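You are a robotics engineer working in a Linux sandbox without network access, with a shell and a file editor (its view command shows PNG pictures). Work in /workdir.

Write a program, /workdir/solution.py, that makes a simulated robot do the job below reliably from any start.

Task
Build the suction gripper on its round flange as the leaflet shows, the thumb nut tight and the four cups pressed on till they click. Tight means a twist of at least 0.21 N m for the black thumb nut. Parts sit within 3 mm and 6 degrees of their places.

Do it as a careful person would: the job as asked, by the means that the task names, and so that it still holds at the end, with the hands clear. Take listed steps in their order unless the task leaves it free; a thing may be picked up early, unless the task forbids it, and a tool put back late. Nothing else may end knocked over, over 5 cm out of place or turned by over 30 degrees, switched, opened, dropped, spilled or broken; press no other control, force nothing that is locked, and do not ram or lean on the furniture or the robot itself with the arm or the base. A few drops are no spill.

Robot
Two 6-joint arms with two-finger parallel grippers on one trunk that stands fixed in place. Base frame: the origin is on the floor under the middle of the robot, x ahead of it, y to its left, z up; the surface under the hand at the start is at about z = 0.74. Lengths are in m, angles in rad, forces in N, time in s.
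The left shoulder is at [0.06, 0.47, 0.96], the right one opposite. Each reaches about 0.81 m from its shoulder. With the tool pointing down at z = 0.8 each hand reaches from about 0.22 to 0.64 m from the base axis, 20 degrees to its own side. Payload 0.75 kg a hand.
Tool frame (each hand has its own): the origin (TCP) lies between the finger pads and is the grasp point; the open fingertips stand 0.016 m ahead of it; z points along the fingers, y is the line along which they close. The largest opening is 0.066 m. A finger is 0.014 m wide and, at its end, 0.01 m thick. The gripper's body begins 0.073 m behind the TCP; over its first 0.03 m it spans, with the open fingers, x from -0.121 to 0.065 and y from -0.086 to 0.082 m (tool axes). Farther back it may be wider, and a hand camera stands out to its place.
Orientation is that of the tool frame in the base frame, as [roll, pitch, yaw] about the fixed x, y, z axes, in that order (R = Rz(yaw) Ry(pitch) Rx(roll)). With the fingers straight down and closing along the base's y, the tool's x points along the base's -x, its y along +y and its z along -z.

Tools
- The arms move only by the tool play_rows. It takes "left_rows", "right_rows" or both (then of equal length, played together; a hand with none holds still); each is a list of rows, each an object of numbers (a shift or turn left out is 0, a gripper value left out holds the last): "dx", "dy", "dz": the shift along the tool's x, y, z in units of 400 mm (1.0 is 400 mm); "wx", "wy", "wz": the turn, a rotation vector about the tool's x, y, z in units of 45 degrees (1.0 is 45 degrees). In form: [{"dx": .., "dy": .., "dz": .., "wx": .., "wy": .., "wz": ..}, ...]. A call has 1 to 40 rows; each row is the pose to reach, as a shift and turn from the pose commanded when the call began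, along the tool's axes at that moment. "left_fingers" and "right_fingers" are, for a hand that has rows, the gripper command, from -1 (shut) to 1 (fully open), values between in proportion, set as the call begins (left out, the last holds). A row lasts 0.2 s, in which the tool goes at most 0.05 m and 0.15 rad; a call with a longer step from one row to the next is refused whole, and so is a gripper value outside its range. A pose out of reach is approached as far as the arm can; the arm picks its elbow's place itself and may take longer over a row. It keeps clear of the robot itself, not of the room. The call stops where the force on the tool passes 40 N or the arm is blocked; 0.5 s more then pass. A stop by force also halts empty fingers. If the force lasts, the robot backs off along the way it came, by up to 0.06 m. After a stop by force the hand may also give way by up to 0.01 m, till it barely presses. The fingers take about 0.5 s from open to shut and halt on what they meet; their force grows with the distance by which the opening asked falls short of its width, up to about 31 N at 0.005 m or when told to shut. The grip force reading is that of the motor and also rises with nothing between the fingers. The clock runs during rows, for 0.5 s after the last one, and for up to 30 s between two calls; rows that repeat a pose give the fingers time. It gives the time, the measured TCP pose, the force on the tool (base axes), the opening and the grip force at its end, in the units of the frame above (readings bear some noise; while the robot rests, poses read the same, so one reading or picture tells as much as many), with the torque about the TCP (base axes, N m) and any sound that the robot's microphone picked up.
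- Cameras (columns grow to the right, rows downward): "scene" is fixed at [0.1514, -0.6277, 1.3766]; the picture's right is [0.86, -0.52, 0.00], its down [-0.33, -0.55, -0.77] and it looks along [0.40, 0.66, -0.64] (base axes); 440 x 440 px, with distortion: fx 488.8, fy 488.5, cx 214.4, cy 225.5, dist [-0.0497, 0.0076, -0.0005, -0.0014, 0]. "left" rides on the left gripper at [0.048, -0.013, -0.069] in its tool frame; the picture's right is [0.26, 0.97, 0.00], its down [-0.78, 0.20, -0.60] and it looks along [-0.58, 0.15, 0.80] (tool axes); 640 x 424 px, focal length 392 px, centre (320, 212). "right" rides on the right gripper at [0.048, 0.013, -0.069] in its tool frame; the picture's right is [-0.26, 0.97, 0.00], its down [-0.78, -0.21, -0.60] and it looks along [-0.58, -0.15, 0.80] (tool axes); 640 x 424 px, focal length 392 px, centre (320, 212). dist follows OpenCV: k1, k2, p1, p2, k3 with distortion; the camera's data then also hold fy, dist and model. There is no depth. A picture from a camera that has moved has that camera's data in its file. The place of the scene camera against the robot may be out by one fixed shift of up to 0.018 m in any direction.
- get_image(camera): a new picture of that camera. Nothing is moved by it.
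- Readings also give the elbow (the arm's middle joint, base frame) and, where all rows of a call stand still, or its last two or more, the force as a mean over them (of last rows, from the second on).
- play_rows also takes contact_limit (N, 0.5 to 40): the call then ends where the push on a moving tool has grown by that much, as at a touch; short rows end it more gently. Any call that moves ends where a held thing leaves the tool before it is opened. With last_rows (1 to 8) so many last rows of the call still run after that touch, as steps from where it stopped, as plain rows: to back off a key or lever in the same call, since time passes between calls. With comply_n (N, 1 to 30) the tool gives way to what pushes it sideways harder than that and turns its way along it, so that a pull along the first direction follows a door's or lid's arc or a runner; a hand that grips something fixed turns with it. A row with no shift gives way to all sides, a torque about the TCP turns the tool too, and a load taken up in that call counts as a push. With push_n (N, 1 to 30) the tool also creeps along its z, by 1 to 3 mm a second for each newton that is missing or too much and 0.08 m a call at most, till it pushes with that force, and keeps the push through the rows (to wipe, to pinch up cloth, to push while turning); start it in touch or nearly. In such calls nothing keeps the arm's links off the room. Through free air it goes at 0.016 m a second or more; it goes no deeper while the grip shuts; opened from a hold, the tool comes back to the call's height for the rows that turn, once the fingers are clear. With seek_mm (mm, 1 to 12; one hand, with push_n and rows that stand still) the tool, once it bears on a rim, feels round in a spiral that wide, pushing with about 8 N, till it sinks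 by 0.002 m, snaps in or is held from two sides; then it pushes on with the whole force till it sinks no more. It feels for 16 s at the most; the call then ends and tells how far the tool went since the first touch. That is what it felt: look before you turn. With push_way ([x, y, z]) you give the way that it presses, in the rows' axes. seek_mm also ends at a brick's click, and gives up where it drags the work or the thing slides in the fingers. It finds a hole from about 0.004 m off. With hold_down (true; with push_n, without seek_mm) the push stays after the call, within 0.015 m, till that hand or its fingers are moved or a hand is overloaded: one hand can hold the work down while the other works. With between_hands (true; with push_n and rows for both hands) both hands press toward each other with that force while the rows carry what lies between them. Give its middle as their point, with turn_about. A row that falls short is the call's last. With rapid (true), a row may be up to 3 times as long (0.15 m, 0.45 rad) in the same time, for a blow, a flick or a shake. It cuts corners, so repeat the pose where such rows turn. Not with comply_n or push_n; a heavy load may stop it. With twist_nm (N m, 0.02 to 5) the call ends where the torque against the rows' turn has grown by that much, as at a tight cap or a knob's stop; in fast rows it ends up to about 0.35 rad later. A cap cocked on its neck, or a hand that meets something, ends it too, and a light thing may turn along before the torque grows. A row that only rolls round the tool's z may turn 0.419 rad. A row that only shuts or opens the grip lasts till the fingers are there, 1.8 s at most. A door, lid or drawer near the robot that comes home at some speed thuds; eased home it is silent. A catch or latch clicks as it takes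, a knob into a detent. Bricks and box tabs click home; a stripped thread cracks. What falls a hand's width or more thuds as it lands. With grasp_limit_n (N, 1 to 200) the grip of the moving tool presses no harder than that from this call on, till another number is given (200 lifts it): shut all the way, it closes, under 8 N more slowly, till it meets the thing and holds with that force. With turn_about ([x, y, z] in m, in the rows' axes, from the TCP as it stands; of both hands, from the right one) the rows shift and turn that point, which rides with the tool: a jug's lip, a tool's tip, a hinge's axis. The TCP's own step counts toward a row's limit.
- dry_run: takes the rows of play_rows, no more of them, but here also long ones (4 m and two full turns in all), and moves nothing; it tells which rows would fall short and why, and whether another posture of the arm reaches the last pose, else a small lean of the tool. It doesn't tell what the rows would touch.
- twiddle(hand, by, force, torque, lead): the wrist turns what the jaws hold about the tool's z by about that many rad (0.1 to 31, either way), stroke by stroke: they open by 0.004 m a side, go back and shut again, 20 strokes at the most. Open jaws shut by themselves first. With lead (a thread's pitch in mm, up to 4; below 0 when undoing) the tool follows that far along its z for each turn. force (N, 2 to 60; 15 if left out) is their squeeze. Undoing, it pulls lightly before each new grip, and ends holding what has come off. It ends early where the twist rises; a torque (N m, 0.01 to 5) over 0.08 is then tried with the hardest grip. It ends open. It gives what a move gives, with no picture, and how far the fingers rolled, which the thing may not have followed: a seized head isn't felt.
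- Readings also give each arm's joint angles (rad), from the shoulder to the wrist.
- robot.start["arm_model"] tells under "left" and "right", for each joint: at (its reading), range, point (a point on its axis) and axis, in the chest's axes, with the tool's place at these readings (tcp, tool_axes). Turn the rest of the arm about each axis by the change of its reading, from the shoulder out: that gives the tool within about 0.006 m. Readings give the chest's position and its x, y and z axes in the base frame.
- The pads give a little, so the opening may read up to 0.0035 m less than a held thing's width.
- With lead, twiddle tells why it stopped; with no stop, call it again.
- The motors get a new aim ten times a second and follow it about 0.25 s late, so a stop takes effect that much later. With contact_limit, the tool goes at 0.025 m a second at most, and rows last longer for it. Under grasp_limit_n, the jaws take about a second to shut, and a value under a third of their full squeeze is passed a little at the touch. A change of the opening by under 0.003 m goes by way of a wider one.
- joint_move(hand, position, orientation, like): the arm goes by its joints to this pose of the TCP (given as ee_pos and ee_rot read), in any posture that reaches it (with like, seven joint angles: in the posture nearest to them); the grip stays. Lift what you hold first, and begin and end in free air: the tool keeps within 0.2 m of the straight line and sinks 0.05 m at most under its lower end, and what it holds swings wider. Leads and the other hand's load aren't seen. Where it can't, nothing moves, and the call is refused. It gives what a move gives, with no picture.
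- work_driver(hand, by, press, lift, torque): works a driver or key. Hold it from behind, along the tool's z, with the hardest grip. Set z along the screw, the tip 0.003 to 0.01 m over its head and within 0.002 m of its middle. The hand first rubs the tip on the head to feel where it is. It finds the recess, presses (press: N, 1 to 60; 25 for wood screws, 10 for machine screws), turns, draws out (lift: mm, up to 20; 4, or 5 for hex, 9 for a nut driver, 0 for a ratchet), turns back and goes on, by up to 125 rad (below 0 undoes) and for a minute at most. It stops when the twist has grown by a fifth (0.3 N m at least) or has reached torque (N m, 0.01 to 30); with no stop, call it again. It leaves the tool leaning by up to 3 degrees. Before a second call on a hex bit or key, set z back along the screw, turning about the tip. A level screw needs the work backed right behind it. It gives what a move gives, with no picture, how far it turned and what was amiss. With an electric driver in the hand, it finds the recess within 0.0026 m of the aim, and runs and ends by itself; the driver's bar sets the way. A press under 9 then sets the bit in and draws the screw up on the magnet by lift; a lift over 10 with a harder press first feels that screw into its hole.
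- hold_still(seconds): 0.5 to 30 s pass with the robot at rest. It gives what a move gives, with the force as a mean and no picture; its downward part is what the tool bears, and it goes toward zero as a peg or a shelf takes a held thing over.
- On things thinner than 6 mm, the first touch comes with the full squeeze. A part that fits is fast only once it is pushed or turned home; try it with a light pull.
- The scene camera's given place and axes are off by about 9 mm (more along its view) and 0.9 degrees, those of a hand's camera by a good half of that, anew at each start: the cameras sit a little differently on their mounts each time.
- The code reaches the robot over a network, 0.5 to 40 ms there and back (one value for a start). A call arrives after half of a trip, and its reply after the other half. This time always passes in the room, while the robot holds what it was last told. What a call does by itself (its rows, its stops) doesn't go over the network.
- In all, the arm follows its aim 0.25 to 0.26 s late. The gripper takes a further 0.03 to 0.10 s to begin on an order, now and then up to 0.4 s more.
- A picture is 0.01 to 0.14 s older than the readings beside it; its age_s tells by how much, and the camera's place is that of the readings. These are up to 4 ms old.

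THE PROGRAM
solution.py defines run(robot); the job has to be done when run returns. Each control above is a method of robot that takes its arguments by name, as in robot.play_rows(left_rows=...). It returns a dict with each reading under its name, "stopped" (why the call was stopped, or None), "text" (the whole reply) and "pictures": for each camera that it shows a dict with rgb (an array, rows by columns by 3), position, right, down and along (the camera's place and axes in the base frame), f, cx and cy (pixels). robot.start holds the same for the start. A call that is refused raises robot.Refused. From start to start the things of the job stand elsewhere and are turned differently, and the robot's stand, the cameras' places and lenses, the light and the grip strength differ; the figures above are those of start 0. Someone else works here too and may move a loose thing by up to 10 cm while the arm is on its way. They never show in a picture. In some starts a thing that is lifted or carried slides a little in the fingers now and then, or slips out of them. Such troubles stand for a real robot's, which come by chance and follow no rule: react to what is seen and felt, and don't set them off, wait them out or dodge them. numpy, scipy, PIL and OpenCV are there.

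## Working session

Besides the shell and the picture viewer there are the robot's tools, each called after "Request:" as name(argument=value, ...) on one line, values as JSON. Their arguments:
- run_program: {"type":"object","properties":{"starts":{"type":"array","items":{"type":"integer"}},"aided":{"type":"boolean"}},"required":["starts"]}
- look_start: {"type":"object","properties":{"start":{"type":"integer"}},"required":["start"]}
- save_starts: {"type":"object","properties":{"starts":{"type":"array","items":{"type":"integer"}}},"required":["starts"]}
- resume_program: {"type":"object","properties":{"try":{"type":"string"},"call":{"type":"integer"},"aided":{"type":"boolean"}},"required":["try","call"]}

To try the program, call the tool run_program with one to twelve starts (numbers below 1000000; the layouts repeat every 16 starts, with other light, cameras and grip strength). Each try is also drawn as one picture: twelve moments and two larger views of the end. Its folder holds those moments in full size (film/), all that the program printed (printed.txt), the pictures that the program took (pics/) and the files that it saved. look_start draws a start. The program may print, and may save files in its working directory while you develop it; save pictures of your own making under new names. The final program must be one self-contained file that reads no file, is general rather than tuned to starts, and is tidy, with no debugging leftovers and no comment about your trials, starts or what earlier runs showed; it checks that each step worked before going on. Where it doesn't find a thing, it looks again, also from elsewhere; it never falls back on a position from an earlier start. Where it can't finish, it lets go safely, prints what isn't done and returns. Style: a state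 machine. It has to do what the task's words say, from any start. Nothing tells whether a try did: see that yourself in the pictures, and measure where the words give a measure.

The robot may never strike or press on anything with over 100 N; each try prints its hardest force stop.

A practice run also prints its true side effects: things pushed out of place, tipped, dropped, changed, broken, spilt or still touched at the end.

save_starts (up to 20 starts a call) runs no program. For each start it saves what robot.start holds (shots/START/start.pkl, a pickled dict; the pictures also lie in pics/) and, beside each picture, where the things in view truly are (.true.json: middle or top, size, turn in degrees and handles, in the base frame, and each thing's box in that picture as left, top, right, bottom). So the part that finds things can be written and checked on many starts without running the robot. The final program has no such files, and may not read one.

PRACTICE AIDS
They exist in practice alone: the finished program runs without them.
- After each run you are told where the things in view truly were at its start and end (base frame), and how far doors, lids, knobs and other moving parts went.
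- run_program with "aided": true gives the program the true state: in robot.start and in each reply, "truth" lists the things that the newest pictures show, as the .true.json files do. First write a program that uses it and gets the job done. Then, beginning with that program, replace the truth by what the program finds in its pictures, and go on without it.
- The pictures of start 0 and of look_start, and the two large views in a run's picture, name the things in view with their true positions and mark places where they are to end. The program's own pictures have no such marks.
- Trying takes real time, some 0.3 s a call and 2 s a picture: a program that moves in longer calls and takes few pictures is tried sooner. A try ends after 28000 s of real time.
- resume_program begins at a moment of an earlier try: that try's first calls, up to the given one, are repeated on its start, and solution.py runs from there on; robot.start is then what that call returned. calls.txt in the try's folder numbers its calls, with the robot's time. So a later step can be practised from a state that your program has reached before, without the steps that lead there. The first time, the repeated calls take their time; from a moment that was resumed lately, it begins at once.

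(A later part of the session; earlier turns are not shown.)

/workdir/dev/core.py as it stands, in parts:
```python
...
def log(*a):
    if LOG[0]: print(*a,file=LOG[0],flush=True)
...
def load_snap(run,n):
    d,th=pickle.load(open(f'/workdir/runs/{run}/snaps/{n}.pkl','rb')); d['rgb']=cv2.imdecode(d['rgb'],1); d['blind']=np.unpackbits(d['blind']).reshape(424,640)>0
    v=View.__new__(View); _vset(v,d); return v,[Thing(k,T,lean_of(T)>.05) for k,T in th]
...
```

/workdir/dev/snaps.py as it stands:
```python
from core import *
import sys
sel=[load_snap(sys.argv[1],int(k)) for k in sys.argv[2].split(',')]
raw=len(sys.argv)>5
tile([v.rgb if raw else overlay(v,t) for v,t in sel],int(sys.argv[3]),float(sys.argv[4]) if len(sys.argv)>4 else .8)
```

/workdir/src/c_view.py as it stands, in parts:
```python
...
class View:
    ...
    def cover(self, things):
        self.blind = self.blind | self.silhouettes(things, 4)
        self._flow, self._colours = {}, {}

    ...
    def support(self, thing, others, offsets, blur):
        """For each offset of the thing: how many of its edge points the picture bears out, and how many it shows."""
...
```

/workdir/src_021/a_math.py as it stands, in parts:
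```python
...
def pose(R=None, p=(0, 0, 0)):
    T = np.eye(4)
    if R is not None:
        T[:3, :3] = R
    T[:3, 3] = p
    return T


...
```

```bash
cd /workdir; cat src/c_view.py; sed -n 95,209p src/b_shapes.py
```

```text
# ---------------------------------------------------------------- pictures and edge fitting


TABLE = 740.0
CELL = 2.0      # the chart is a picture of the table from above, with columns along x and rows along y
CHART_FROM, CHART_SIZE = np.array([120.0, -620.0]), (370, 620)
CHART_X, CHART_Y = (CHART_FROM[k] + CELL * np.arange(CHART_SIZE[k]) for k in (0, 1))


@dataclass
class Match:
    """Model points, the picture edges found for them, and those edges' normals."""
    points: np.ndarray
    found: np.ndarray
    normals: np.ndarray
    tried: int


class View:
    """One picture of a hand camera, with the joint readings at which it was taken."""

    def __init__(self, picture, side, joints, opening):
        self.side, self.joints, self.opening = side, joints, opening
        self.rgb = np.ascontiguousarray(picture["rgb"])
        self.f = picture["f"]
        self.centre = np.array([picture["cx"], picture["cy"]]) - 0.5
        self.size = np.array(self.rgb.shape[1::-1])
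        self.camera = np.eye(4)
        self.tool = np.eye(4)
        self.blind = np.zeros(self.rgb.shape[:2], bool)
        self.slip = np.zeros(6)     # what the camera's pose differs by from the arm's model
        self.white = np.ones(3)     # what the camera reads for a grey as light as the mat
        self.smooth = cv2.GaussianBlur(np.sqrt(self.rgb.astype(np.float32) + 8) * 22, (0, 0), 0.7)
        self._flow, self._colours = {}, {}

    def cover_fingers(self):
        cover = np.zeros(self.blind.shape, np.uint8)
        for corners in both_fingers(FINGER, self.opening):
            hull = cv2.convexHull(np.rint(self.project(apply(self.tool, corners))).astype(np.int32))
            cv2.fillConvexPoly(cover, hull, 1)
        self.blind = cv2.dilate(cover, np.ones((7, 7), np.uint8)) > 0

    def cover(self, things):
        self.blind = self.blind | self.silhouettes(things, 4)
        self._flow, self._colours = {}, {}

    def mat_white(self):
        """The white balance that the green mat gives, if enough of it is in view."""
        r, g, b = np.moveaxis(self.rgb[::6, ::6].astype(float), 2, 0)
        mat = (g > 1.1 * r) & (g > 1.02 * b) & (g > 50)
        return np.median(np.c_[r[mat], g[mat], b[mat]], 0) / (0.81, 1, 0.85) if mat.mean() > 0.08 else None

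    def coloured(self, name):
        if not self._colours:
            r, g, b = np.moveaxis(cv2.GaussianBlur(self.rgb, (0, 0), 1.0) / self.white.astype(np.float32), 2, 0)
            grey = (np.abs(r - g) < 0.1 * g + 0.02) & (np.abs(b - g) < 0.13 * g + 0.02)
            self._colours = {
                "mat": (g > 1.11 * r) & (g > 1.05 * b),
                "orange": (r > 1.24 * g) & (b < (0.4 + 0.12 * g) * g) & (r > 0.4),
                "red": (r > 1.75 * g) & (b > 0.6 * g) & (r > 0.35),
                "blue": (b > 1.3 * g) & (b > 1.7 * r) & (b > 0.25),
                "wood": (r > 1.1 * g) & (r < 1.7 * g) & (b > 0.47 * g) & (b < 0.85 * g),
                "black": grey & (g < 0.72),
                "metal": grey & (g > 0.5)}
        return self._colours[name] & ~self.blind

    def tint(self, colour):
        """2 on or next to that colour, 0 behind the fingers, 1 elsewhere."""
        if ("tint", colour) not in self._colours:
            grown = cv2.dilate(self.coloured(colour).astype(np.uint8), np.ones((7, 7), np.uint8))
            self._colours["tint", colour] = (grown + 1) * ~self.blind
        return self._colours["tint", colour]

    @property
    def eye(self):
        return self.camera[:3, 3]

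    def pixels(self, local):
        return self.centre + self.f * local[..., :2] / np.maximum(local[..., 2:], 1.0)

    def project(self, points):
        return self.pixels(apply(inv(self.camera), points))

    def rays(self, uv):
        uv = np.asarray(uv, float)
        return np.concatenate([(uv - self.centre) / self.f, np.ones_like(uv[..., :1])], -1) @ self.camera[:3, :3].T

    def on_level(self, uv, z):
        """Where the rays through the pixels meet the level z."""
        d = self.rays(uv)
        return self.eye + d * (z - self.eye[2]) / np.minimum(d[..., 2:], -1e-3)

    def at(self, image, uv):
        ij = np.minimum(np.maximum(uv + 0.5, 0), self.size - 1).astype(int)
        return image[ij[..., 1], ij[..., 0]]

    def shows(self, uv, margin=3):
        """Which pixels are in the picture and not behind a finger."""
        return ((uv > margin) & (uv < self.size - 1 - margin)).all(-1) & ~self.at(self.blind, uv)

    def flow(self, blur):
        """Edge directions as complex numbers of twice the angle; their size is 1 on clear edges."""
        if blur not in self._flow:
            gx = cv2.Sobel(self.smooth, cv2.CV_32F, 1, 0) / 8
            gy = cv2.Sobel(self.smooth, cv2.CV_32F, 0, 1) / 8
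            xx, xy, yy = (cv2.GaussianBlur(a.sum(2), (0, 0), blur) for a in (gx * gx, gx * gy, gy * gy))
            self._flow[blur] = ((xx - yy + 2j * xy) / (xx + yy + 16 / blur) * ~self.blind).astype(np.complex64)
        return self._flow[blur]

    def trace(self, edges, T):
        """Pixels and picture normals of edge points that are given in the frame T."""
        local = inv(self.camera) @ T
        uv = self.pixels(apply(local, edges[:, :3]))
        along = unit(self.pixels(apply(local, edges[:, :3] + 0.1 * edges[:, 3:])) - uv)
        return uv, along[:, ::-1] * (-1, 1)

    def facing(self, thing, others=()):
        """The edge points of the thing that neither it nor the others hide."""
        eye = apply(inv(thing.pose), self.eye)
        edges = thing.shape.contours(eye)
        edges = edges[~thing.shape.hides(edges[:, :3], eye)]
        for other in self.in_front(thing, others):
            into = inv(other.pose)
            edges = edges[~other.shape.hides(apply(into @ thing.pose, edges[:, :3]), apply(into, self.eye))]
        return edges[apply(inv(self.camera) @ thing.pose, edges[:, :3])[:, 2] > 30]

    def in_front(self, thing, others):
        """Those of the others that may hide some of the thing."""
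        things = [thing] + [other for other in others if other is not thing]
        rays = np.array([t.middle for t in things]) - self.eye
        spread = np.array([t.shape.size for t in things]) / norm(rays, axis=1)
        overlap = norm(unit(rays) - unit(rays[0]), axis=1) < 1.1 * (spread + spread[0])
        return [other for other, near in zip(things[1:], overlap[1:]) if near]

    def match(self, edges, T, reach):
        """Looks across each edge, up to reach pixels, for the nearest clear step in colour."""
        uv, normals = self.trace(edges, T)
        seen = self.shows(uv)
        edges, uv, normals = edges[seen], uv[seen], normals[seen]
        if not len(uv):
            return Match(edges[:, :3], uv, normals, 0)
        steps = np.arange(-reach - 1, reach + 1.01, 0.5)
        grid = (uv[:, None] + normals[:, None] * steps[:, None]).astype(np.float32)
        along = (normals[:, None, ::-1] * (-1, 1)).astype(np.float32)
        profile = sum(cv2.remap(self.smooth, grid + k * along, None, cv2.INTER_LINEAR,
                                borderMode=cv2.BORDER_REPLICATE) for k in (-1, 0, 1)) / 3
        slope, steps = norm(profile[:, 2:] - profile[:, :-2], axis=2), steps[1:-1]
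        peak = slope[:, 1:-1] * ((slope[:, 1:-1] >= slope[:, 2:]) & (slope[:, 1:-1] >= slope[:, :-2]))
        best = (np.minimum(peak, 25 + 0.1 * peak) * np.exp(-1.4 * (steps[1:-1] / reach) ** 2)).argmax(1)
        k = np.arange(len(best))
        a, b, c = slope[k, best], slope[k, best + 1], slope[k, best + 2]
        offset = steps[best + 1] + 0.5 * np.clip(0.5 * (a - c) / (a - 2 * b + c - 1e-9), -0.5, 0.5)
        found = uv + normals * offset[:, None]
        good = (peak[k, best] > 4.5) & self.shows(found)
        return Match(edges[good, :3], found[good], normals[good], len(uv))

    def misfit(self, match, T):
        """The pixel errors of a match, and their derivatives by a nudge of T."""
        arms = match.points @ T[:3, :3].T
        local = apply(inv(self.camera), arms + T[:3, 3])
        errors = ((self.pixels(local) - match.found) * match.normals).sum(1)
        depth = local[:, 2:]
        slope = self.f / depth * np.c_[match.normals, -(match.normals * local[:, :2]).sum(1, keepdims=True) / depth]
        slope = slope @ self.camera[:3, :3].T
        return errors, np.c_[slope, np.cross(arms, slope)]

    def equations(self, match, T, scale):
        """Robust normal equations of a match for a nudge of T."""
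        errors, J = self.misfit(match, T)
        weights = 1 / (1 + (errors / scale) ** 2) / (1 + scale ** 2)
        return J.T @ (J * weights[:, None]), J.T @ (weights * errors)

    def best_shift(self, edges, T, reach):
        """The score and the pixel shift at which the edges best line up with the picture."""
        uv, normals = self.trace(edges, T)
        near = (np.abs(uv - self.centre) < self.size / 2 + reach / 2).all(1)
        if near.sum() < 8:
            return 0.0, np.zeros(2)
        every = 1 + near.sum() // 250
        uv, normals = uv[near][::every], normals[near][::every]
        stride = 1 if reach <= 12 else 2
        steps = np.arange(-reach, reach + 1, stride)
        pad = 2 * reach + 2
        flow = np.pad(self.flow(float(stride)), pad)
        ij = np.rint(uv).astype(int) + pad
        turn = ((normals[:, 0] - 1j * normals[:, 1]) ** 2).astype(np.complex64)
        scores = np.einsum("k,kij->ij", turn, flow[ij[:, 1, None, None] + steps[:, None],
                                                   ij[:, 0, None, None] + steps]).real
        scores *= 1 - 0.08 * (steps[:, None] ** 2 + steps ** 2) / reach ** 2
        i, j = np.unravel_index(scores.argmax(), scores.shape)
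        return float(scores[i, j]) * every, np.array([steps[j], steps[i]], float)

    def support(self, thing, others, offsets, blur):
        """For each offset of the thing: how many of its edge points the picture bears out, and how many it shows."""
        edges = self.facing(thing, others)
        if not len(edges):
            return np.zeros((2, len(offsets)))
        edges = edges[::1 + len(edges) * len(offsets) // 12000]
        normals = self.trace(edges, thing.pose)[1]
        points = apply(inv(self.camera) @ thing.pose, edges[:, :3]).T.astype(np.float32)
        x, y, z = points[:, None] + (offsets @ self.camera[:3, :3]).T.astype(np.float32)[:, :, None]
        z = np.maximum(z, 1) / np.float32(self.f)
        u, v = x / z + np.float32(self.centre[0]), y / z + np.float32(self.centre[1])
        flow = cv2.remap(self.flow(blur).view(np.float32).reshape(*self.blind.shape, 2), u, v, cv2.INTER_NEAREST)
        tint = cv2.remap(self.tint(KINDS[thing.kind].colour), u, v, cv2.INTER_NEAREST)
        weights = np.array([0, KINDS[thing.kind].off_colour, 1], np.float32)[tint]
        turn = (normals[:, 0] + 1j * normals[:, 1]) ** 2
        return ((flow[..., 0] * weights) @ turn.real + (flow[..., 1] * weights) @ turn.imag), (tint > 0).sum(1)

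    def sees(self, thing):
        local = apply(inv(self.camera) @ thing.pose, thing.shape.skin[::5])
        return bool((self.shows(self.pixels(local)) & (local[:, 2] > 30) & (local[:, 2] < 520)).any())

    def silhouettes(self, things, margin):
        cover = np.zeros(self.blind.shape, np.uint8)
        for thing in filter(self.sees, things):
            for skin in thing.shape.skins:
                uv = np.clip(self.project(apply(thing.pose, skin)), -3000, 3000)
                cv2.fillConvexPoly(cover, cv2.convexHull(np.rint(uv).astype(np.int32)), 1)
        return cv2.dilate(cover, np.ones((2 * margin + 1,) * 2, np.uint8)) > 0

    def from_above(self, image, z):
        """The image laid out on the chart of the table, as if all in it were at the level z."""
        to_camera = inv(self.camera)[:3] @ np.array([[CELL, 0, CHART_FROM[0]], [0, CELL, CHART_FROM[1]],
                                                     [0, 0, z], [0, 0, 1]])
        lens = np.array([[self.f, 0, self.centre[0]], [0, self.f, self.centre[1]], [0, 0, 1]])
        columns, rows = (np.arange(count, dtype=np.float32) for count in CHART_SIZE)
        a, b, c = to_camera[2].astype(np.float32)
        depth = a * columns + b * rows[:, None] + c
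        laid = cv2.warpPerspective(image.astype(np.float32), lens @ to_camera, CHART_SIZE,
                                   flags=cv2.INTER_LINEAR | cv2.WARP_INVERSE_MAP)
        return laid * (np.maximum(np.minimum(2.6 - depth / 200, 1), 0) * (depth > 30))[..., None]

    def blobs(self, kind):
        """Middle pixels of the patches in full view that have the colour and size of that kind of thing."""
        looks = KINDS[kind]
        count, labels, stats, middles = cv2.connectedComponentsWithStats(self.coloured(looks.colour).astype(np.uint8))
        for k in np.flatnonzero(stats[1:, 4] > 20) + 1:
            a, b, c = self.on_level(middles[k] + [(0, 0), (1, 0), (0, 1)], TABLE + looks.level)
            if 0.6 < stats[k, 4] * norm(np.cross(b - a, c - a)) / looks.area < 1.7 and norm(a - self.eye) < 450:
                patch = (labels == k).astype(np.uint8)
                rim = np.argwhere(cv2.dilate(patch, np.ones((9, 9), np.uint8)) > patch)[:, ::-1]
                if self.shows(rim, 0).all() and self.at(self.coloured("mat"), rim).mean() > 0.25:
                    yield middles[k]
BARBS = [(x, y) for x in (-55.0, 55.0) for y in (-34.0, 34.0)]
BARB_TOP = 36.0
BOARD_PEGS = [(x, 30.0) for x in (-75.0, -25.0, 25.0, 75.0)]

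SHAPES = {
    "flange": Shape(
        [ring(0, 0, 9.6, 51.7, 3.5), outline(-38, 38, -19.9, 19.9, BLOCK_TOP), uprights(-38, 38, -19.9, 19.9, 12, 40)]
        + [ring(x, 0, BLOCK_TOP, 4.2, 1.3) for x in (-HOLE_X, HOLE_X)]
        + [ring(x, y, 11.2, 4.85) for x in (-20, 20) for y in (-36, 36)],
        boxes=[(-38, 38, -19.9, 19.9, 9.6, BLOCK_TOP)],
        cones=[(0, 0, 51.7, 51.7, 0, 9.6), (0, 0, 3.7, 3.7, BLOCK_TOP, STUD_TOP)], period=math.pi),
    "pin": Shape([ring(0, 0, 30, 2.85, 1), ring(0, 0, 29, 3.95, 1.2), ring(0, 0, 1, 3.95), ring(0, 0, 0, 2.85)],
                 cones=[(0, 0, 2.85, 3.95, 0, 1), (0, 0, 3.95, 3.95, 1, 29), (0, 0, 3.95, 2.85, 29, 30)]),
    "gasket": Shape(
        [outline(-37.8, 37.8, -16.8, 16.8, 3.9)] + [ring(x, 0, 3.9, 4.75, 1.5) for x in (-HOLE_X, 0, HOLE_X)],
        boxes=[(-37.8, 37.8, -16.8, 16.8, 0, 3.9)], period=math.pi),
    "frame": Shape(
        [line((-45, y, 11.3), (45, y, 11.3)) for y in (-15.9, 15.9)]
        + [line((s * 64.8, -45.7, 11.3), (s * 64.8, 45.7, 11.3)) for s in (-1, 1)]
        + [line((s * 45, t * 16, 11.3), (s * 45, t * 45.7, 11.3)) for s in (-1, 1) for t in (-1, 1)]
        + [line((s * 45, t * 45.7, 11.3), (s * 64.8, t * 45.7, 11.3)) for s in (-1, 1) for t in (-1, 1)]
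        + [ring(x, 0, 11.3, 4.5, 1.3) for x in (-HOLE_X, 0, HOLE_X)]
        + [ring(x, y, 35.3, 3.4) for x, y in BARBS],
        boxes=[(-45, 45, -15.9, 15.9, 0, 11.3), (-64.8, -45, -45.7, 45.7, 0, 11.3), (45, 64.8, -45.7, 45.7, 0, 11.3)],
        cones=[c for x, y in BARBS for c in ((x, y, 6.05, 6.05, 17, 24.9), (x, y, 3.4, 3.4, 24.9, 35.3),
                                             (x, y, 7.5, 7.5, 12.6, 17))], period=math.pi),
    "washer": Shape([ring(0, 0, 4, 12, 1.5), ring(0, 0, 4, 4.1, 1.2)], cones=[(0, 0, 12, 12, 0, 4)]),
    "nut": Shape([ring(0, 0, 15, 15.7), ring(0, 0, 3.5, 15.7), ring(0, 0, 0, 8.3), ring(0, 0, 15, 4, 1.2),
                  ring(0, 0, 0, 4, 1.2)], cones=[(0, 0, 15.7, 15.7, 3.5, 15), (0, 0, 8.3, 8.3, 0, 3.5)]),
    "cup": Shape([ring(0, 0, 27.4, 16.6), ring(0, 0, 15.5, 14.2), ring(0, 0, 0, 8.35)],
                 cones=[(0, 0, 8.35, 8.35, 0, 12.5), (0, 0, 8.35, 14.2, 12.5, 15.5),
                        (0, 0, 14.2, 7.7, 15.5, 19.3), (0, 0, 7.7, 16.6, 19.3, 27.4)]),
    "board": Shape(
        [outline(-100, 100, -60, 60, 8, 4), outline(-90, -0.2, -45, -21, 17.8, 4), outline(46, 57.7, -52, -15, 17.8, 4)]
        + [ring(x, -33, 17.8, 4.5) for x in (-70, -25)],
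        boxes=[(-100, 100, -60, 60, 0, 8), (-90, -0.2, -45, -21, 8, 17.8), (46, 57.7, -52, -15, 8, 17.8)],
        cones=[(x, y, 3.5, 3.5, 8, 17.8) for x, y in BOARD_PEGS], period=2 * math.pi),
    "rest": Shape([outline(-21.9, 21.9, -19.8, 19.8, 13.8), uprights(-21.9, 21.9, -19.8, 19.8, 0, 13.8)],
                  boxes=[(-21.9, 21.9, -19.8, 19.8, 0, 13.8)], period=math.pi),
}


@dataclass
class Kind:
    """How things of one kind show in a picture, and how they may lie."""
    count: int
    colour: str
    level: float        # the height of the coloured patch
    area: float         # and its size
    tips: tuple = ()    # the angles (degrees) by which one may lie tipped, besides upright
    clear: float = 0.7          # the support beyond which no other pose need be tried
    off_colour: float = 0.3     # what an edge counts that lacks the colour


KINDS = {
    "board": Kind(1, "wood", 8, 24000),
    "flange": Kind(1, "metal", 14, 9500),
    "frame": Kind(1, "blue", 9, 7200, (12, 25, 90, 180), 0.55),
    "gasket": Kind(1, "red", 5, 2500, (15, 30, 45, 65)),
    "cup": Kind(4, "orange", 19, 1050, (70, 180, 35, 110, 145)),
    "rest": Kind(1, "wood", 9, 2200, (), 0.6),
    "nut": Kind(1, "black", 9, 1000, (90, 180, 20, 45), 0.55, 0.7),
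    "washer": Kind(1, "metal", 3, 450, (20, 45, 70)),
    "pin": Kind(2, "metal", 29.5, 55, (90, 65), 0.5, 0.8),
}


@dataclass(eq=False)
class Thing:
    kind: str
    pose: np.ndarray
    tipped: bool = False
    faint: bool = False     # whether it is known to show badly from close by
    riders: list = field(default_factory=list)      # the parts mounted on it

    @property
    def shape(self):
        return SHAPES[self.kind]

    @property
    def middle(self):
        return apply(self.pose, self.shape.middle)

    @property
    def skin(self):
        return apply(self.pose, self.shape.skin)

    @property
    def group(self):
        return [self] + self.riders

    def distance(self, points, skip=0):
        return self.shape.distance(apply(inv(self.pose), points), skip)

    def put(self, T):
        """Gives the thing a new pose; its riders go along."""
        motion = T @ inv(self.pose)
        for thing in self.riders:
            thing.pose = motion @ thing.pose
        self.pose = T


# One finger in the tool frame, with y counted from its pad: its corners and its sharpest edges.
TIP = np.array([3.3, 0.0, 16.2])    # the middle between the fingertips
FINGER = np.array([(-1.6, 0, 16.2), (8.3, 0, 16.2), (8.3, 2, 16.2), (-1.6, 2, 16.2), (14.3, 15.3, -14),
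                   (-28.4, 7.4, -58), (8.3, 7.4, -58), (23, 34.7, -58), (-28.4, 34.7, -58)])
FINGER_EDGES = np.vstack([line((-2.3, 0.15, 14.2), (-18.29, 4.6, -30), 1.5), line((0, 0, 16.24), (7, 0, 16.24), 0.6),
                          line((8.87, 3.33, 13), (14.25, 15.25, -14), 1.2)])


def both_fingers(points, opening):
    """Points of one finger (with or without tangents), placed on either finger."""
    placed = points.copy()
    placed[:, 1] += opening / 2
    return placed, placed * np.array([1, -1, 1, 1, -1, 1])[:points.shape[1]]
```

```bash
cd /workdir; for r in runs/018_start18 runs/021_start35 runs/021_start49; do echo == $r; grep -n -B1 "held thing left" $r/replies.txt | cut -c1-260; for n in $(grep -B1 "held thing left" $r/replies.txt | grep -oE "^# [0-9]+" | cut -c3-); do awk -v n=$n '/errand/{e=$0} /^== lift/{l=$0} /^==/{if($3>=n){print n, "|", e, "|", l, "|", p; exit}; p=$0}' $r/log.txt | cut -c1-220; done; done; grep -h "in hand" runs/02[13]*/log.txt | awk '{gsub(/[\[\]]/,"");print}' | awk '{if ($3>0.8||$3<-0.8||$5>1.2||$5<-1.2||$7>0.06||$7<-0.06) print}' | wc -l; grep -h "in hand" runs/02[13]*/log.txt | wc -l;  grep "refit" runs/023*/log.txt | awk '{ if ($NF-$(NF-1)>0.15) print}'
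```

```text
== runs/018_start18
868-# 478 play_rows {'left_rows': 10, 'push_n': 6, 'twist_nm': 0.3}
869:   t: 837.0 | left_ft_force: [-1.0, 1.1, -1.2] | left_gripper_width: 0.0002 | left_grip_force: 16.2 | right_ft_force: [0.1, -1.2, -0.1] | right_gripper_width: 0.0371 | right_grip_force: 0.1 | left joints allow a turn about the tool's z of: [4.363, -1.571] 
870-# 479 play_rows {'left_rows': 2}
871:   t: 837.6 | left_ft_force: [-1.1, 3.0, -0.8] | left_gripper_width: 0.0002 | left_grip_force: 16.4 | right_ft_force: [0.7, 0.6, 0.2] | right_gripper_width: 0.0371 | right_grip_force: 0.1 | left joints allow a turn about the tool's z of: [4.363, -1.571] | 
478 |   errand none | == lift 251 t 422 | == tighten 268 t 440
479 |   errand none | == lift 251 t 422 | == tighten 268 t 440
== runs/021_start35
76-# 47 play_rows {'left_rows': 6}
77:   t: 121.5 | left_ft_force: [1.4, -1.5, -0.3] | left_gripper_width: 0.0 | left_grip_force: 13.9 | right_ft_force: [-1.1, -0.6, -0.7] | right_gripper_width: 0.0661 | right_grip_force: 0.1 | left joints allow a turn about the tool's z of: [1.047, -4.887] | s
--
1831-# 1036 play_rows {'left_rows': 23}
1832:   t: 2023.3 | left_ft_force: [-0.8, -0.7, -0.5] | left_gripper_width: 0.0003 | left_grip_force: 21.3 | right_ft_force: [0.6, 0.9, -0.3] | right_gripper_width: 0.0469 | right_grip_force: 0.0 | left joints allow a turn about the tool's z of: [3.142, -2.967
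47 |   errand l flange (399,3) cost 9.8 take 1.7 lean 15 open 16 slant 14 -> (array([365.,  40.]), 0.0) | == lift 42 t 115 | == set_down 44 t 118
1036 |   errand l cup    (541,11) cost 6.7 take 4.8 lean 30 open 16 slant 29 -> seat | == lift 984 t 1821 | == set_down 1035 t 2005
== runs/021_start49
1863-# 1059 play_rows {'right_rows': 22}
1864:   t: 2125.3 | left_ft_force: [0.2, -0.5, -0.3] | left_gripper_width: 0.0557 | left_grip_force: 0.0 | right_ft_force: [-5.3, -4.3, -0.7] | right_gripper_width: 0.0002 | right_grip_force: 16.1 | right joints allow a turn about the tool's z of: [1.92, -4.01
--
2110-# 1215 play_rows {'right_rows': 29}
2111:   t: 2584.6 | left_ft_force: [0.8, -0.3, -0.3] | left_gripper_width: 0.0656 | left_grip_force: 0.1 | right_ft_force: [-0.1, -0.3, 0.5] | right_gripper_width: 0.0 | right_grip_force: 16.2 | right joints allow a turn about the tool's z of: [1.396, -4.538] 
1059 |   errand r cup    (482,-236) cost 0.3 take 0.1 lean 7 open 16 slant 7 -> seat | == lift 945 t 1731 | == align 1024 t 1997
1215 |   errand r cup    (430,-250) cost 5.1 take 2.2 lean 31 open 16 slant 37 -> seat | == lift 1137 t 2330 | == align 1178 t 2447
20
653
runs/023_start48/log.txt:    refit [-1.  0.  4.] 0.25 0.71
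runs/023_start53/log.txt:    refit [-2.  0.  5.] 0.27 0.83
runs/023_start53/log.txt:    refit [1. 0. 2.] 0.46 0.70
runs/023_start53/log.txt:    refit [ 0.  0. -1.] 0.31 0.49
runs/023_start53/log.txt:    refit [0. 0. 8.] 0.28 0.69
runs/023_start53/log.txt:    refit [0. 0. 8.] 0.24 0.70
runs/023_start53/log.txt:    refit [-1.  0. -1.] 0.37 0.70
runs/023_start56/log.txt:    refit [0. 0. 8.] 0.30 0.69
runs/023_start56/log.txt:    refit [0. 0. 8.] 0.33 0.70
runs/023_start56/log.txt:    refit [0. 0. 8.] 0.34 0.69
runs/023_start58/log.txt:    refit [0. 0. 8.] 0.35 0.73
runs/023_start58/log.txt:    refit [0. 0. 6.] 0.49 0.73
```

```bash
cd /workdir; cat src/a_math.py; sed -n 1,94p src/b_shapes.py
```

```text
"""Builds the suction gripper: pins, gasket, frame, washer, thumb nut, four cups.

Lengths are in mm and angles in rad; poses are 4x4 matrices in the base frame.
The hand cameras find the parts by fitting their edges. The same fits calibrate
the arms, whose readings are off by several degrees. A state machine (Job) then
mounts one part after the other and checks each by sight and by feel.
"""
import math
from collections import Counter
from contextlib import contextmanager
from dataclasses import dataclass, field, replace
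from itertools import product

import cv2
import numpy as np

# ---------------------------------------------------------------- poses

UP = np.array([0.0, 0.0, 1.0])
DOWN = np.diag([-1.0, 1.0, -1.0])   # fingers straight down, camera towards -x
deg = math.radians
norm = np.linalg.norm


def rot_x(a):
    c, s = math.cos(a), math.sin(a)
    return np.array([[1, 0, 0], [0, c, -s], [0, s, c]])


def rot_y(a):
    c, s = math.cos(a), math.sin(a)
    return np.array([[c, 0, s], [0, 1, 0], [-s, 0, c]])


def rot_z(a):
    c, s = math.cos(a), math.sin(a)
    return np.array([[c, -s, 0], [s, c, 0], [0, 0, 1]])


def rot(vector):
    return cv2.Rodrigues(np.asarray(vector, float))[0]


def rotvec(R):
    v = np.array([R[2, 1] - R[1, 2], R[0, 2] - R[2, 0], R[1, 0] - R[0, 1]]) / 2
    angle = math.atan2(norm(v), (np.trace(R) - 1) / 2)
    if angle > 3:
        return cv2.Rodrigues(np.ascontiguousarray(R))[0].ravel()
    return v / np.sinc(angle / math.pi)


def pose(R=None, p=(0, 0, 0)):
    T = np.eye(4)
    if R is not None:
        T[:3, :3] = R
    T[:3, 3] = p
    return T


def inv(T):
    return pose(T[:3, :3].T, -T[:3, :3].T @ T[:3, 3])


def apply(T, points):
    return np.asarray(points) @ T[:3, :3].T + T[:3, 3]


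def shifted(T, by):
    return pose(T[:3, :3], T[:3, 3] + by)


def nudged(T, twist):
    """T shifted by twist[:3] and turned by twist[3:] about its origin, in the outer axes."""
    return pose(rot(twist[3:]) @ T[:3, :3], T[:3, 3] + twist[:3])


def gap(A, B):
    """The twist that nudges A to B."""
    return np.r_[B[:3, 3] - A[:3, 3], rotvec(B[:3, :3] @ A[:3, :3].T)]


def carry(a, b):
    """The matrix that turns a small twist about the point a into the same one about b."""
    A = np.eye(6)
    A[:3, 3:] = -np.cross(np.eye(3), b - a)
    return A


def unit(v):
    return v / (norm(v, axis=-1, keepdims=True) + 1e-12)


def wrap(a, period=2 * math.pi):
    return (a + period / 2) % period - period / 2


def heading(v):
    return math.atan2(v[1], v[0])


def lean_of(T):
    """The angle between the z of T and the vertical."""
    return math.acos(np.clip(T[2, 2], -1, 1))


def turn_onto(a, b):
    """The least rotation that takes the unit vector a to b."""
    axis = np.cross(a, b)
    if norm(axis) < 1e-9:
        return np.eye(3) if a @ b > 0 else rot(unit(np.cross(a, [0.6, 0.8, 0.0])) * math.pi)
    return rot(unit(axis) * math.atan2(norm(axis), a @ b))


# ---------------------------------------------------------------- kinematics

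SHOULDER = {"left": np.array([60.0, 470.0, 960.0]), "right": np.array([60.0, -470.0, 960.0])}
UPPER_ARM = np.array([59.6, 0.0, 300.0])
FOREARM = 300.0
WRIST_TO_TCP = 199.8
JOINT_LOW = np.array([-3.05, -1.81, 0.035, -3.05, -1.83, -3.05])
JOINT_HIGH = np.array([3.05, 1.22, 3.10, 3.05, 2.19, 3.05])


def forward(side, q):
    """The TCP pose for the six joint angles."""
    R = rot_z(q[0]) @ rot_y(q[1])
    p = SHOULDER[side] + R @ UPPER_ARM
    R = R @ rot_y(q[2])
    p = p + R[:, 2] * FOREARM
    R = R @ rot_z(q[3]) @ rot_y(q[4]) @ rot_z(q[5])
    return pose(R, p + R[:, 2] * WRIST_TO_TCP)


def inverse(side, T):
    """Joint angles with the elbow up and the wrist bent down; a far pose gives a straight arm."""
    w = T[:3, 3] - WRIST_TO_TCP * T[:3, 2] - SHOULDER[side]
    upper, crank = norm(UPPER_ARM), math.atan2(UPPER_ARM[0], UPPER_ARM[2])
    bend = math.acos(np.clip((w @ w - upper ** 2 - FOREARM ** 2) / (2 * upper * FOREARM), -1, 1))
    waist = heading(w)
    shoulder = (math.atan2(math.hypot(w[0], w[1]), w[2]) - crank
                - math.atan2(FOREARM * math.sin(bend), upper + FOREARM * math.cos(bend)))
    M = (rot_z(waist) @ rot_y(shoulder + bend + crank)).T @ T[:3, :3]
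    return np.array([waist, shoulder, bend + crank, math.atan2(M[1, 2], M[0, 2]),
                     math.acos(np.clip(M[2, 2], -1, 1)), math.atan2(M[2, 1], -M[2, 0])])


def read_pose(reply, side):
    roll, pitch, yaw = reply[side + "_ee_rot"]
    return pose(rot_z(yaw) @ rot_y(pitch) @ rot_x(roll), np.array(reply[side + "_ee_pos"]) * 1000)


# ---------------------------------------------------------------- shapes


def ring(x, y, z, r, spacing=2.0):
    """Points and tangents of a level circle."""
    n = max(14, int(2 * math.pi * r / spacing))
    a = (np.arange(n) + 0.5) * 2 * math.pi / n
    return np.c_[x + r * np.cos(a), y + r * np.sin(a), z + 0 * a, -np.sin(a), np.cos(a), 0 * a]


def line(a, b, spacing=2.5):
    """Points and tangents of a straight edge."""
    a, b = np.array(a, float), np.array(b, float)
    n = max(2, int(norm(b - a) / spacing))
    u = (np.arange(n)[:, None] + 0.5) / n
    return np.c_[a + (b - a) * u, np.tile(unit(b - a), (n, 1))]


def outline(x0, x1, y0, y1, z, spacing=2.5):
    c = [(x0, y0, z), (x1, y0, z), (x1, y1, z), (x0, y1, z)]
    return np.vstack([line(c[i - 1], c[i], spacing) for i in range(4)])


def uprights(x0, x1, y0, y1, z0, z1):
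    return np.vstack([line((x, y, z0), (x, y, z1)) for x in (x0, x1) for y in (y0, y1)])


class Shape:
    """A solid of boxes (x0, x1, y0, y1, z0, z1) and cones (x, y, r0, r1, z0, z1), and its edges."""

    def __init__(self, edges, boxes=(), cones=(), period=0.0):
        self.edges = np.vstack(edges)
        self.boxes = np.array(boxes, float).reshape(-1, 6)
        self.cones = np.array(cones, float).reshape(-1, 6)
        self.period = period    # the turn after which it looks the same; 0 if it is round
        skins = [np.vstack([outline(*b[:4], z, 5)[:, :3] for z in b[4:]]) for b in self.boxes]
        skins += [np.vstack([ring(x, y, z0, r0)[:, :3], ring(x, y, z1, r1)[:, :3]])
                  for x, y, r0, r1, z0, z1 in self.cones]
        self.flanks = np.array([(x, y, r0 + (r1 - r0) * (z - z0) / (z1 - z0), z, (r1 - r0) / (z1 - z0))
                                for x, y, r0, r1, z0, z1 in self.cones if z1 - z0 > 4.5
                                for z in np.arange(z0 + 0.8, z1 - 0.5, 1.5)]).reshape(-1, 5).T
        self.skins = skins
        self.skin = np.vstack(skins)
        self.height = self.skin[:, 2].max()
        self.radius = norm(self.skin[:, :2], axis=1).max()
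        self.middle = np.array([0, 0, self.height / 2])
        self.size = math.hypot(self.radius, self.height / 2)

    def contours(self, eye):
        """The fixed edges and the silhouette lines of the cones, as seen from the eye."""
        x, y, r, z, slope = self.flanks
        ex, ey = eye[0] - x, eye[1] - y
        cosine = (r + slope * (eye[2] - z)) / (np.hypot(ex, ey) + 1e-9)
        angles = np.arctan2(ey, ex) + np.array([[-1], [1]]) * np.arccos(np.minimum(np.maximum(cosine, -1), 1))
        c, s = np.cos(angles), np.sin(angles)
        flanks = np.stack([x + r * c, y + r * s, z + 0 * c, slope * c, slope * s, 1 + 0 * c], -1)
        return np.concatenate([self.edges, *flanks[:, np.abs(cosine) < 1]])

    def hides(self, points, eye, skin=0.06):
        """Which points this solid hides from the eye."""
        p = points.T
        d = eye[:, None] - p + 1e-9
        hidden = np.zeros(len(points), bool)
        if len(self.boxes):
            t0, t1 = (self.boxes[:, ::2, None] + skin - p) / d, (self.boxes[:, 1::2, None] - skin - p) / d
            near, far = np.minimum(t0, t1).max(1), np.maximum(t0, t1).min(1)
            hidden |= (np.maximum(near, 0) < np.minimum(far, 1)).any(0)
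        if len(self.cones):
            x, y, r0, r1, z0, z1 = self.cones.T[:, :, None]
            t0, t1 = (z0 + skin - p[2]) / d[2], (z1 - skin - p[2]) / d[2]
            near, far = np.maximum(np.minimum(t0, t1), 0), np.minimum(np.maximum(t0, t1), 1)
            slope = (r1 - r0) / (z1 - z0)
            x, y, r, dr = p[0] - x, p[1] - y, r0 - skin + slope * (p[2] - z0), slope * d[2]
            a, b, c = d[0] ** 2 + d[1] ** 2 - dr ** 2, x * d[0] + y * d[1] - r * dr, x * x + y * y - r * r
            t = np.array([near, far, np.minimum(np.maximum(-b / (a + 1e-9), near), far)])
            hidden |= ((near < far) & (((a * t + 2 * b) * t + c).min(0) < 0)).any(0)
        return hidden

    def distance(self, points, skip=0):
        """Roughly how far the points are from the solid, leaving out its first few boxes."""
        best = np.full(len(points), np.inf)
        for b in self.boxes[skip:]:
            best = np.minimum(best, norm(np.maximum(np.maximum(b[::2] - points, points - b[1::2]), 0), axis=1))
        for x, y, r0, r1, z0, z1 in self.cones:
            z = np.clip(points[:, 2], z0, z1)
            out = np.hypot(points[:, 0] - x, points[:, 1] - y) - r0 - (r1 - r0) * (z - z0) / (z1 - z0)
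            best = np.minimum(best, np.hypot(np.maximum(out, 0), points[:, 2] - z))
        return best


HOLE_X = 27.0       # the pins stand this far to either side of the stud
BLOCK_TOP = 42.0
STUD_TOP = 74.0
```

```bash
cd /workdir; export OMP_NUM_THREADS=1 OPENBLAS_NUM_THREADS=1; cat > dev/v1.py <<'E'
from core import *
import re,sys
for run in sys.argv[1:]:
    L=open(f'/workdir/runs/{run}/log.txt').read().split('\n'); st=''
    out=[]
    for i,l in enumerate(L):
        if l.startswith('=='): st=l.split()[1]
        if l.startswith('  flange ') and '[snap' in L[i-1] and 'in hand' in L[i-2]:
            n=int(re.findall(r'\d+',L[i-1])[0]); v,th=load_snap(run,n)
            held=th[-1]; v.cover([held]); fl=[t for t in th[:-1] if t.kind=='flange'][0]
            grp=[t for t in th[:-1] if t is fl or (t.pose[2,3]>765 and norm(t.pose[:2,3]-fl.pose[:2,3])<75)]
            c=sum(v.support(m,th[:-1],np.zeros((1,3)),.7)[1][0] for m in grp)
            out.append('%s:%s %d %s'%(held.kind,st[0],c,l.split()[-1]))
    print(run,' | '.join(out))
E
cd dev; python3 v1.py 023_start48 023_start53 023_start56 023_start58 021_start32 021_start36
```

```text
023_start48 pin:a 118 0.84 | pin:a 136 0.81 | pin:j 125 0.77 | pin:a 204 0.83 | pin:a 213 0.83 | pin:j 203 0.79 | gasket:a 4 0.24 | gasket:a 5 0.23 | gasket:a 3 0.19 | gasket:a 4 0.24
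023_start53 pin:a 131 0.84 | pin:a 138 0.78 | pin:j 124 0.75 | pin:a 197 0.85 | pin:a 178 0.78 | pin:j 145 0.74 | gasket:a 39 0.74 | gasket:a 64 0.75 | gasket:j 88 0.77 | frame:a 48 0.72 | frame:a 32 0.69 | frame:j 41 0.72 | frame:a 26 0.66 | frame:a 50 0.68 | frame:j 66 0.74 | washer:a 212 0.79 | washer:a 195 0.79 | washer:j 225 0.78 | nut:a 426 0.66 | nut:a 403 0.68 | nut:j 382 0.66 | cup:a 198 0.70 | cup:a 160 0.74 | cup:a 141 0.66 | cup:a 140 0.76 | cup:a 127 0.46 | cup:a 135 0.53 | cup:a 65 0.49 | cup:a 75 0.55
023_start56 pin:a 165 0.77 | pin:a 153 0.83 | pin:j 133 0.81 | pin:a 215 0.83 | pin:a 221 0.82 | pin:j 231 0.80 | gasket:a 54 0.76 | gasket:a 59 0.78 | gasket:j 96 0.75 | frame:a 31 0.70 | frame:a 47 0.76 | frame:j 72 0.78 | washer:a 263 0.80 | washer:a 244 0.81 | washer:j 263 0.80 | nut:a 240 0.74 | nut:a 238 0.72 | nut:j 243 0.73
023_start58 pin:a 176 0.76 | pin:a 187 0.75 | pin:j 134 0.72 | pin:a 163 0.79 | pin:a 158 0.82 | pin:j 135 0.77 | gasket:a 33 0.70 | gasket:a 53 0.78 | gasket:j 122 0.73 | frame:a 31 0.69 | frame:a 42 0.75 | frame:j 70 0.76 | washer:a 256 0.76 | washer:a 231 0.78 | washer:j 234 0.84 | nut:a 258 0.77 | nut:a 250 0.80 | nut:j 237 0.79
021_start32 pin:a 181 0.76 | pin:a 166 0.77 | pin:a 126 0.80 | pin:a 161 0.82 | pin:a 148 0.84 | pin:a 148 0.82 | gasket:a 20 0.43 | gasket:a 33 0.66 | frame:a 49 0.67 | frame:a 45 0.64 | washer:a 253 0.72 | washer:a 241 0.73
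021_start36 pin:a 190 0.82 | pin:a 181 0.79 | pin:a 177 0.82 | pin:a 164 0.83 | gasket:a 58 0.73 | gasket:a 50 0.76 | frame:a 27 0.67 | frame:a 25 0.65 | frame:a 27 0.66 | frame:a 25 0.64 | washer:a 283 0.77 | washer:a 257 0.81 | nut:a 329 0.72 | nut:a 301 0.71 | cup:a 164 0.46 | cup:a 158 0.56 | cup:a 112 0.47 | cup:a 90 0.49 | cup:a 49 0.51 | cup:a 133 0.65 | cup:a 343 0.74 | cup:a 295 0.65
```

```bash
cd /workdir; export OMP_NUM_THREADS=1 OPENBLAS_NUM_THREADS=1; awk '/errand . cup/{f=1} f' runs/023_start53/log.txt | grep -E "errand|flange|snap [0-9]|step|CHECK|work" | awk '/snap/{s=$0; next} {print $0, s}' | cut -c1-170
```

```text
  errand r cup    (316,-106) cost 0.0 take 0.0 lean 0 open 16 slant 0 -> seat 
  flange True [ 0.076 -0.921  0.009  0.001] sup 0.70      [snap 85]
  flange True [ 0.123  0.017 -0.006 -0.004] sup 0.74      [snap 86]
  step 0 [-0.5 -0.   9.5] F [-1.2 -2.3  0.2] M [ 0.07 -0.05  0.02] w 29.9 g 33       [snap 86]
  step 0 [-0.2  0.2  6.6] F [-2.1 -3.   1. ] M [-0.14  0.07 -0.01] w 29.9 g 32       [snap 86]
  step 0 [ 0.2 -0.   6. ] F [-2.6 -4.1  2.2] M [-0.14  0.09 -0.01] w 29.9 g 33       [snap 86]
  step 0 [0.4 0.1 4. ] F [-2.4 -4.5  2.9] M [-0.18  0.13  0.01] w 29.9 g 33       [snap 86]
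  step 0 [1.2 0.2 1. ] F [-1.5 -2.7  0.1] M [0.05 0.   0.01] w 29.9 g 33       [snap 86]
  work [ 1.092  1.688  0.321 -0.003] sup 0.72   step 0 [ 0.6  0.2 -0.5] F [ 0.4 -0.6  1.9] M [0.09 0.11 0.  ] w 29.9 g 33 heard: snap
  CHECK [('cup', np.float64(-0.5))]      [snap 89]
  errand r cup    (343,-208) cost 0.0 take 0.0 lean 0 open 16 slant 0 -> seat      [snap 89]
  flange True [-0.54   0.     0.012  0.001] sup 0.66      [snap 93]
  flange True [ 0.272 -0.314  0.002 -0.001] sup 0.76      [snap 94]
  step 0 [0.1 0.  8.6] F [-1.8 -3.7  0.8] M [ 0.1  -0.06  0.  ] w 30.1 g 33       [snap 94]
  step 0 [-0.3  0.1  7.3] F [-1.6 -1.4  1.5] M [-0.09  0.04  0.  ] w 30.1 g 33       [snap 94]
  step 0 [1.2 0.  6.8] F [-0.9 -3.   3.9] M [-0.05  0.05  0.07] w 30.1 g 33       [snap 94]
  step 0 [-0.3 -0.5  3.9] F [-0.1 -1.8  1.6] M [ 0.16 -0.13 -0.02] w 30.1 g 33       [snap 94]
  step 0 [-0.5 -0.2  1. ] F [-0.3 -1.   1. ] M [-0.09  0.02  0.01] w 30.1 g 33       [snap 94]
  work [ 0.399  0.602  0.023 -0.007] sup 0.76   step 0 [ 0.  -0.4 -0.6] F [-1.  -3.6  4.7] M [ 0.01 -0.04  0.01] w 30.1 g 33 heard: snap
  CHECK [('cup', np.float64(-0.3))]      [snap 97]
  errand r cup    (267,-185) cost 1.5 take 0.5 lean 14 open 16 slant 14 -> seat      [snap 97]
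  flange True [ 0.001 -0.366 -0.042 -0.001] sup 0.46      [snap 101]
  flange True [ 0.124  0.294  0.002 -0.003] sup 0.53      [snap 102]
  step 0 [ 0.5 -0.1  9.2] F [-1.7 -2.9  0.7] M [-0.1   0.02  0.  ] w 30.1 g 33       [snap 102]
  step 0 [ 0.1 -0.1  8.5] F [-3.5 -5.4  1.1] M [ 0.07 -0.08 -0.02] w 30.1 g 33       [snap 102]
  step 0 [0.1 0.2 7.6] F [-3.  -5.2  2.2] M [ 0.03 -0.01 -0.03] w 30.1 g 34       [snap 102]
  step 0 [-0.1  0.9  5.3] F [-1.6 -4.   0.7] M [-0.04  0.02 -0.01] w 30.1 g 33       [snap 102]
  step 0 [ 0.4 -0.2  2.8] F [-1.4 -2.   0.6] M [-0.07  0.08  0.02] w 30.1 g 33       [snap 102]
  step 0 [ 0.7 -0.3  2.3] F [-1.7 -3.2  2.1] M [-0.12  0.06 -0.03] w 30.1 g 33       [snap 102]
  work [ 0.757  0.398  0.089 -0.005] sup 0.80   step 0 [0.6 0.1 0.1] F [-2.8 -7.   3.2] M [0.21 0.01 0.05] w 30.1 g 33 heard: snap
  CHECK [('cup', np.float64(-0.0))]      [snap 105]
  errand r cup    (503,-304) cost 2.0 take 0.5 lean 14 open 16 slant 14 -> seat      [snap 105]
  flange True [-0.153  0.082  0.006 -0.001] sup 0.49      [snap 109]
  flange True [ 0.728 -0.116  0.068  0.013] sup 0.55      [snap 110]
  step 0 [ 2.5 -0.1 13.3] F [-1.1 -0.5  0.7] M [-0.1   0.04 -0.02] w 30.2 g 33       [snap 110]
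  step 0 [-1.9 -0.1  9.7] F [-1.3 -4.6  0.4] M [ 0.1  -0.07 -0.01] w 30.2 g 33       [snap 110]
  step 0 [-0.2  0.1  6. ] F [-3.3 -5.3  1.1] M [-0.06  0.05  0.  ] w 30.2 g 33       [snap 110]
  step 0 [ 0.1 -0.3  3.9] F [-3.5 -7.1  1.4] M [-0.11  0.08 -0.02] w 30.2 g 33       [snap 110]
  step 0 [ 0.7 -0.4  2.5] F [-3.2 -6.   2.3] M [-0.13  0.07  0.01] w 30.2 g 33       [snap 110]
  step 0 [1.  0.1 1.7] F [-2.  -4.7  1.6] M [-0.04 -0.03 -0.03] w 30.2 g 33       [snap 110]
  work [-0.087  0.421  0.087 -0.003] sup 0.83   step 0 [ 0.4 -0.2 -0.2] F [-3.7 -6.   2.3] M [ 0.12 -0.13  0.02] w 30.2 g 33 heard: snap
  CHECK [('cup', np.float64(0.1))]      [snap 113]
  work [-0.158  0.131 -0.384  0.001] sup 0.81      [snap 113]
  CHECK [('frame', np.float64(0.9)), ('nut', np.float64(0.6)), ('cup', np.float64(0.3)), ('cup', np.float64(0.2)), ('cup', np.float64(-0.1)), ('cup', np.float64(0.1))]   
```

```bash
cd /workdir/dev; export OMP_NUM_THREADS=1 OPENBLAS_NUM_THREADS=1; python3 snaps.py 023_start53 85,101,109,110 2 1
```

```text
(no output)
```

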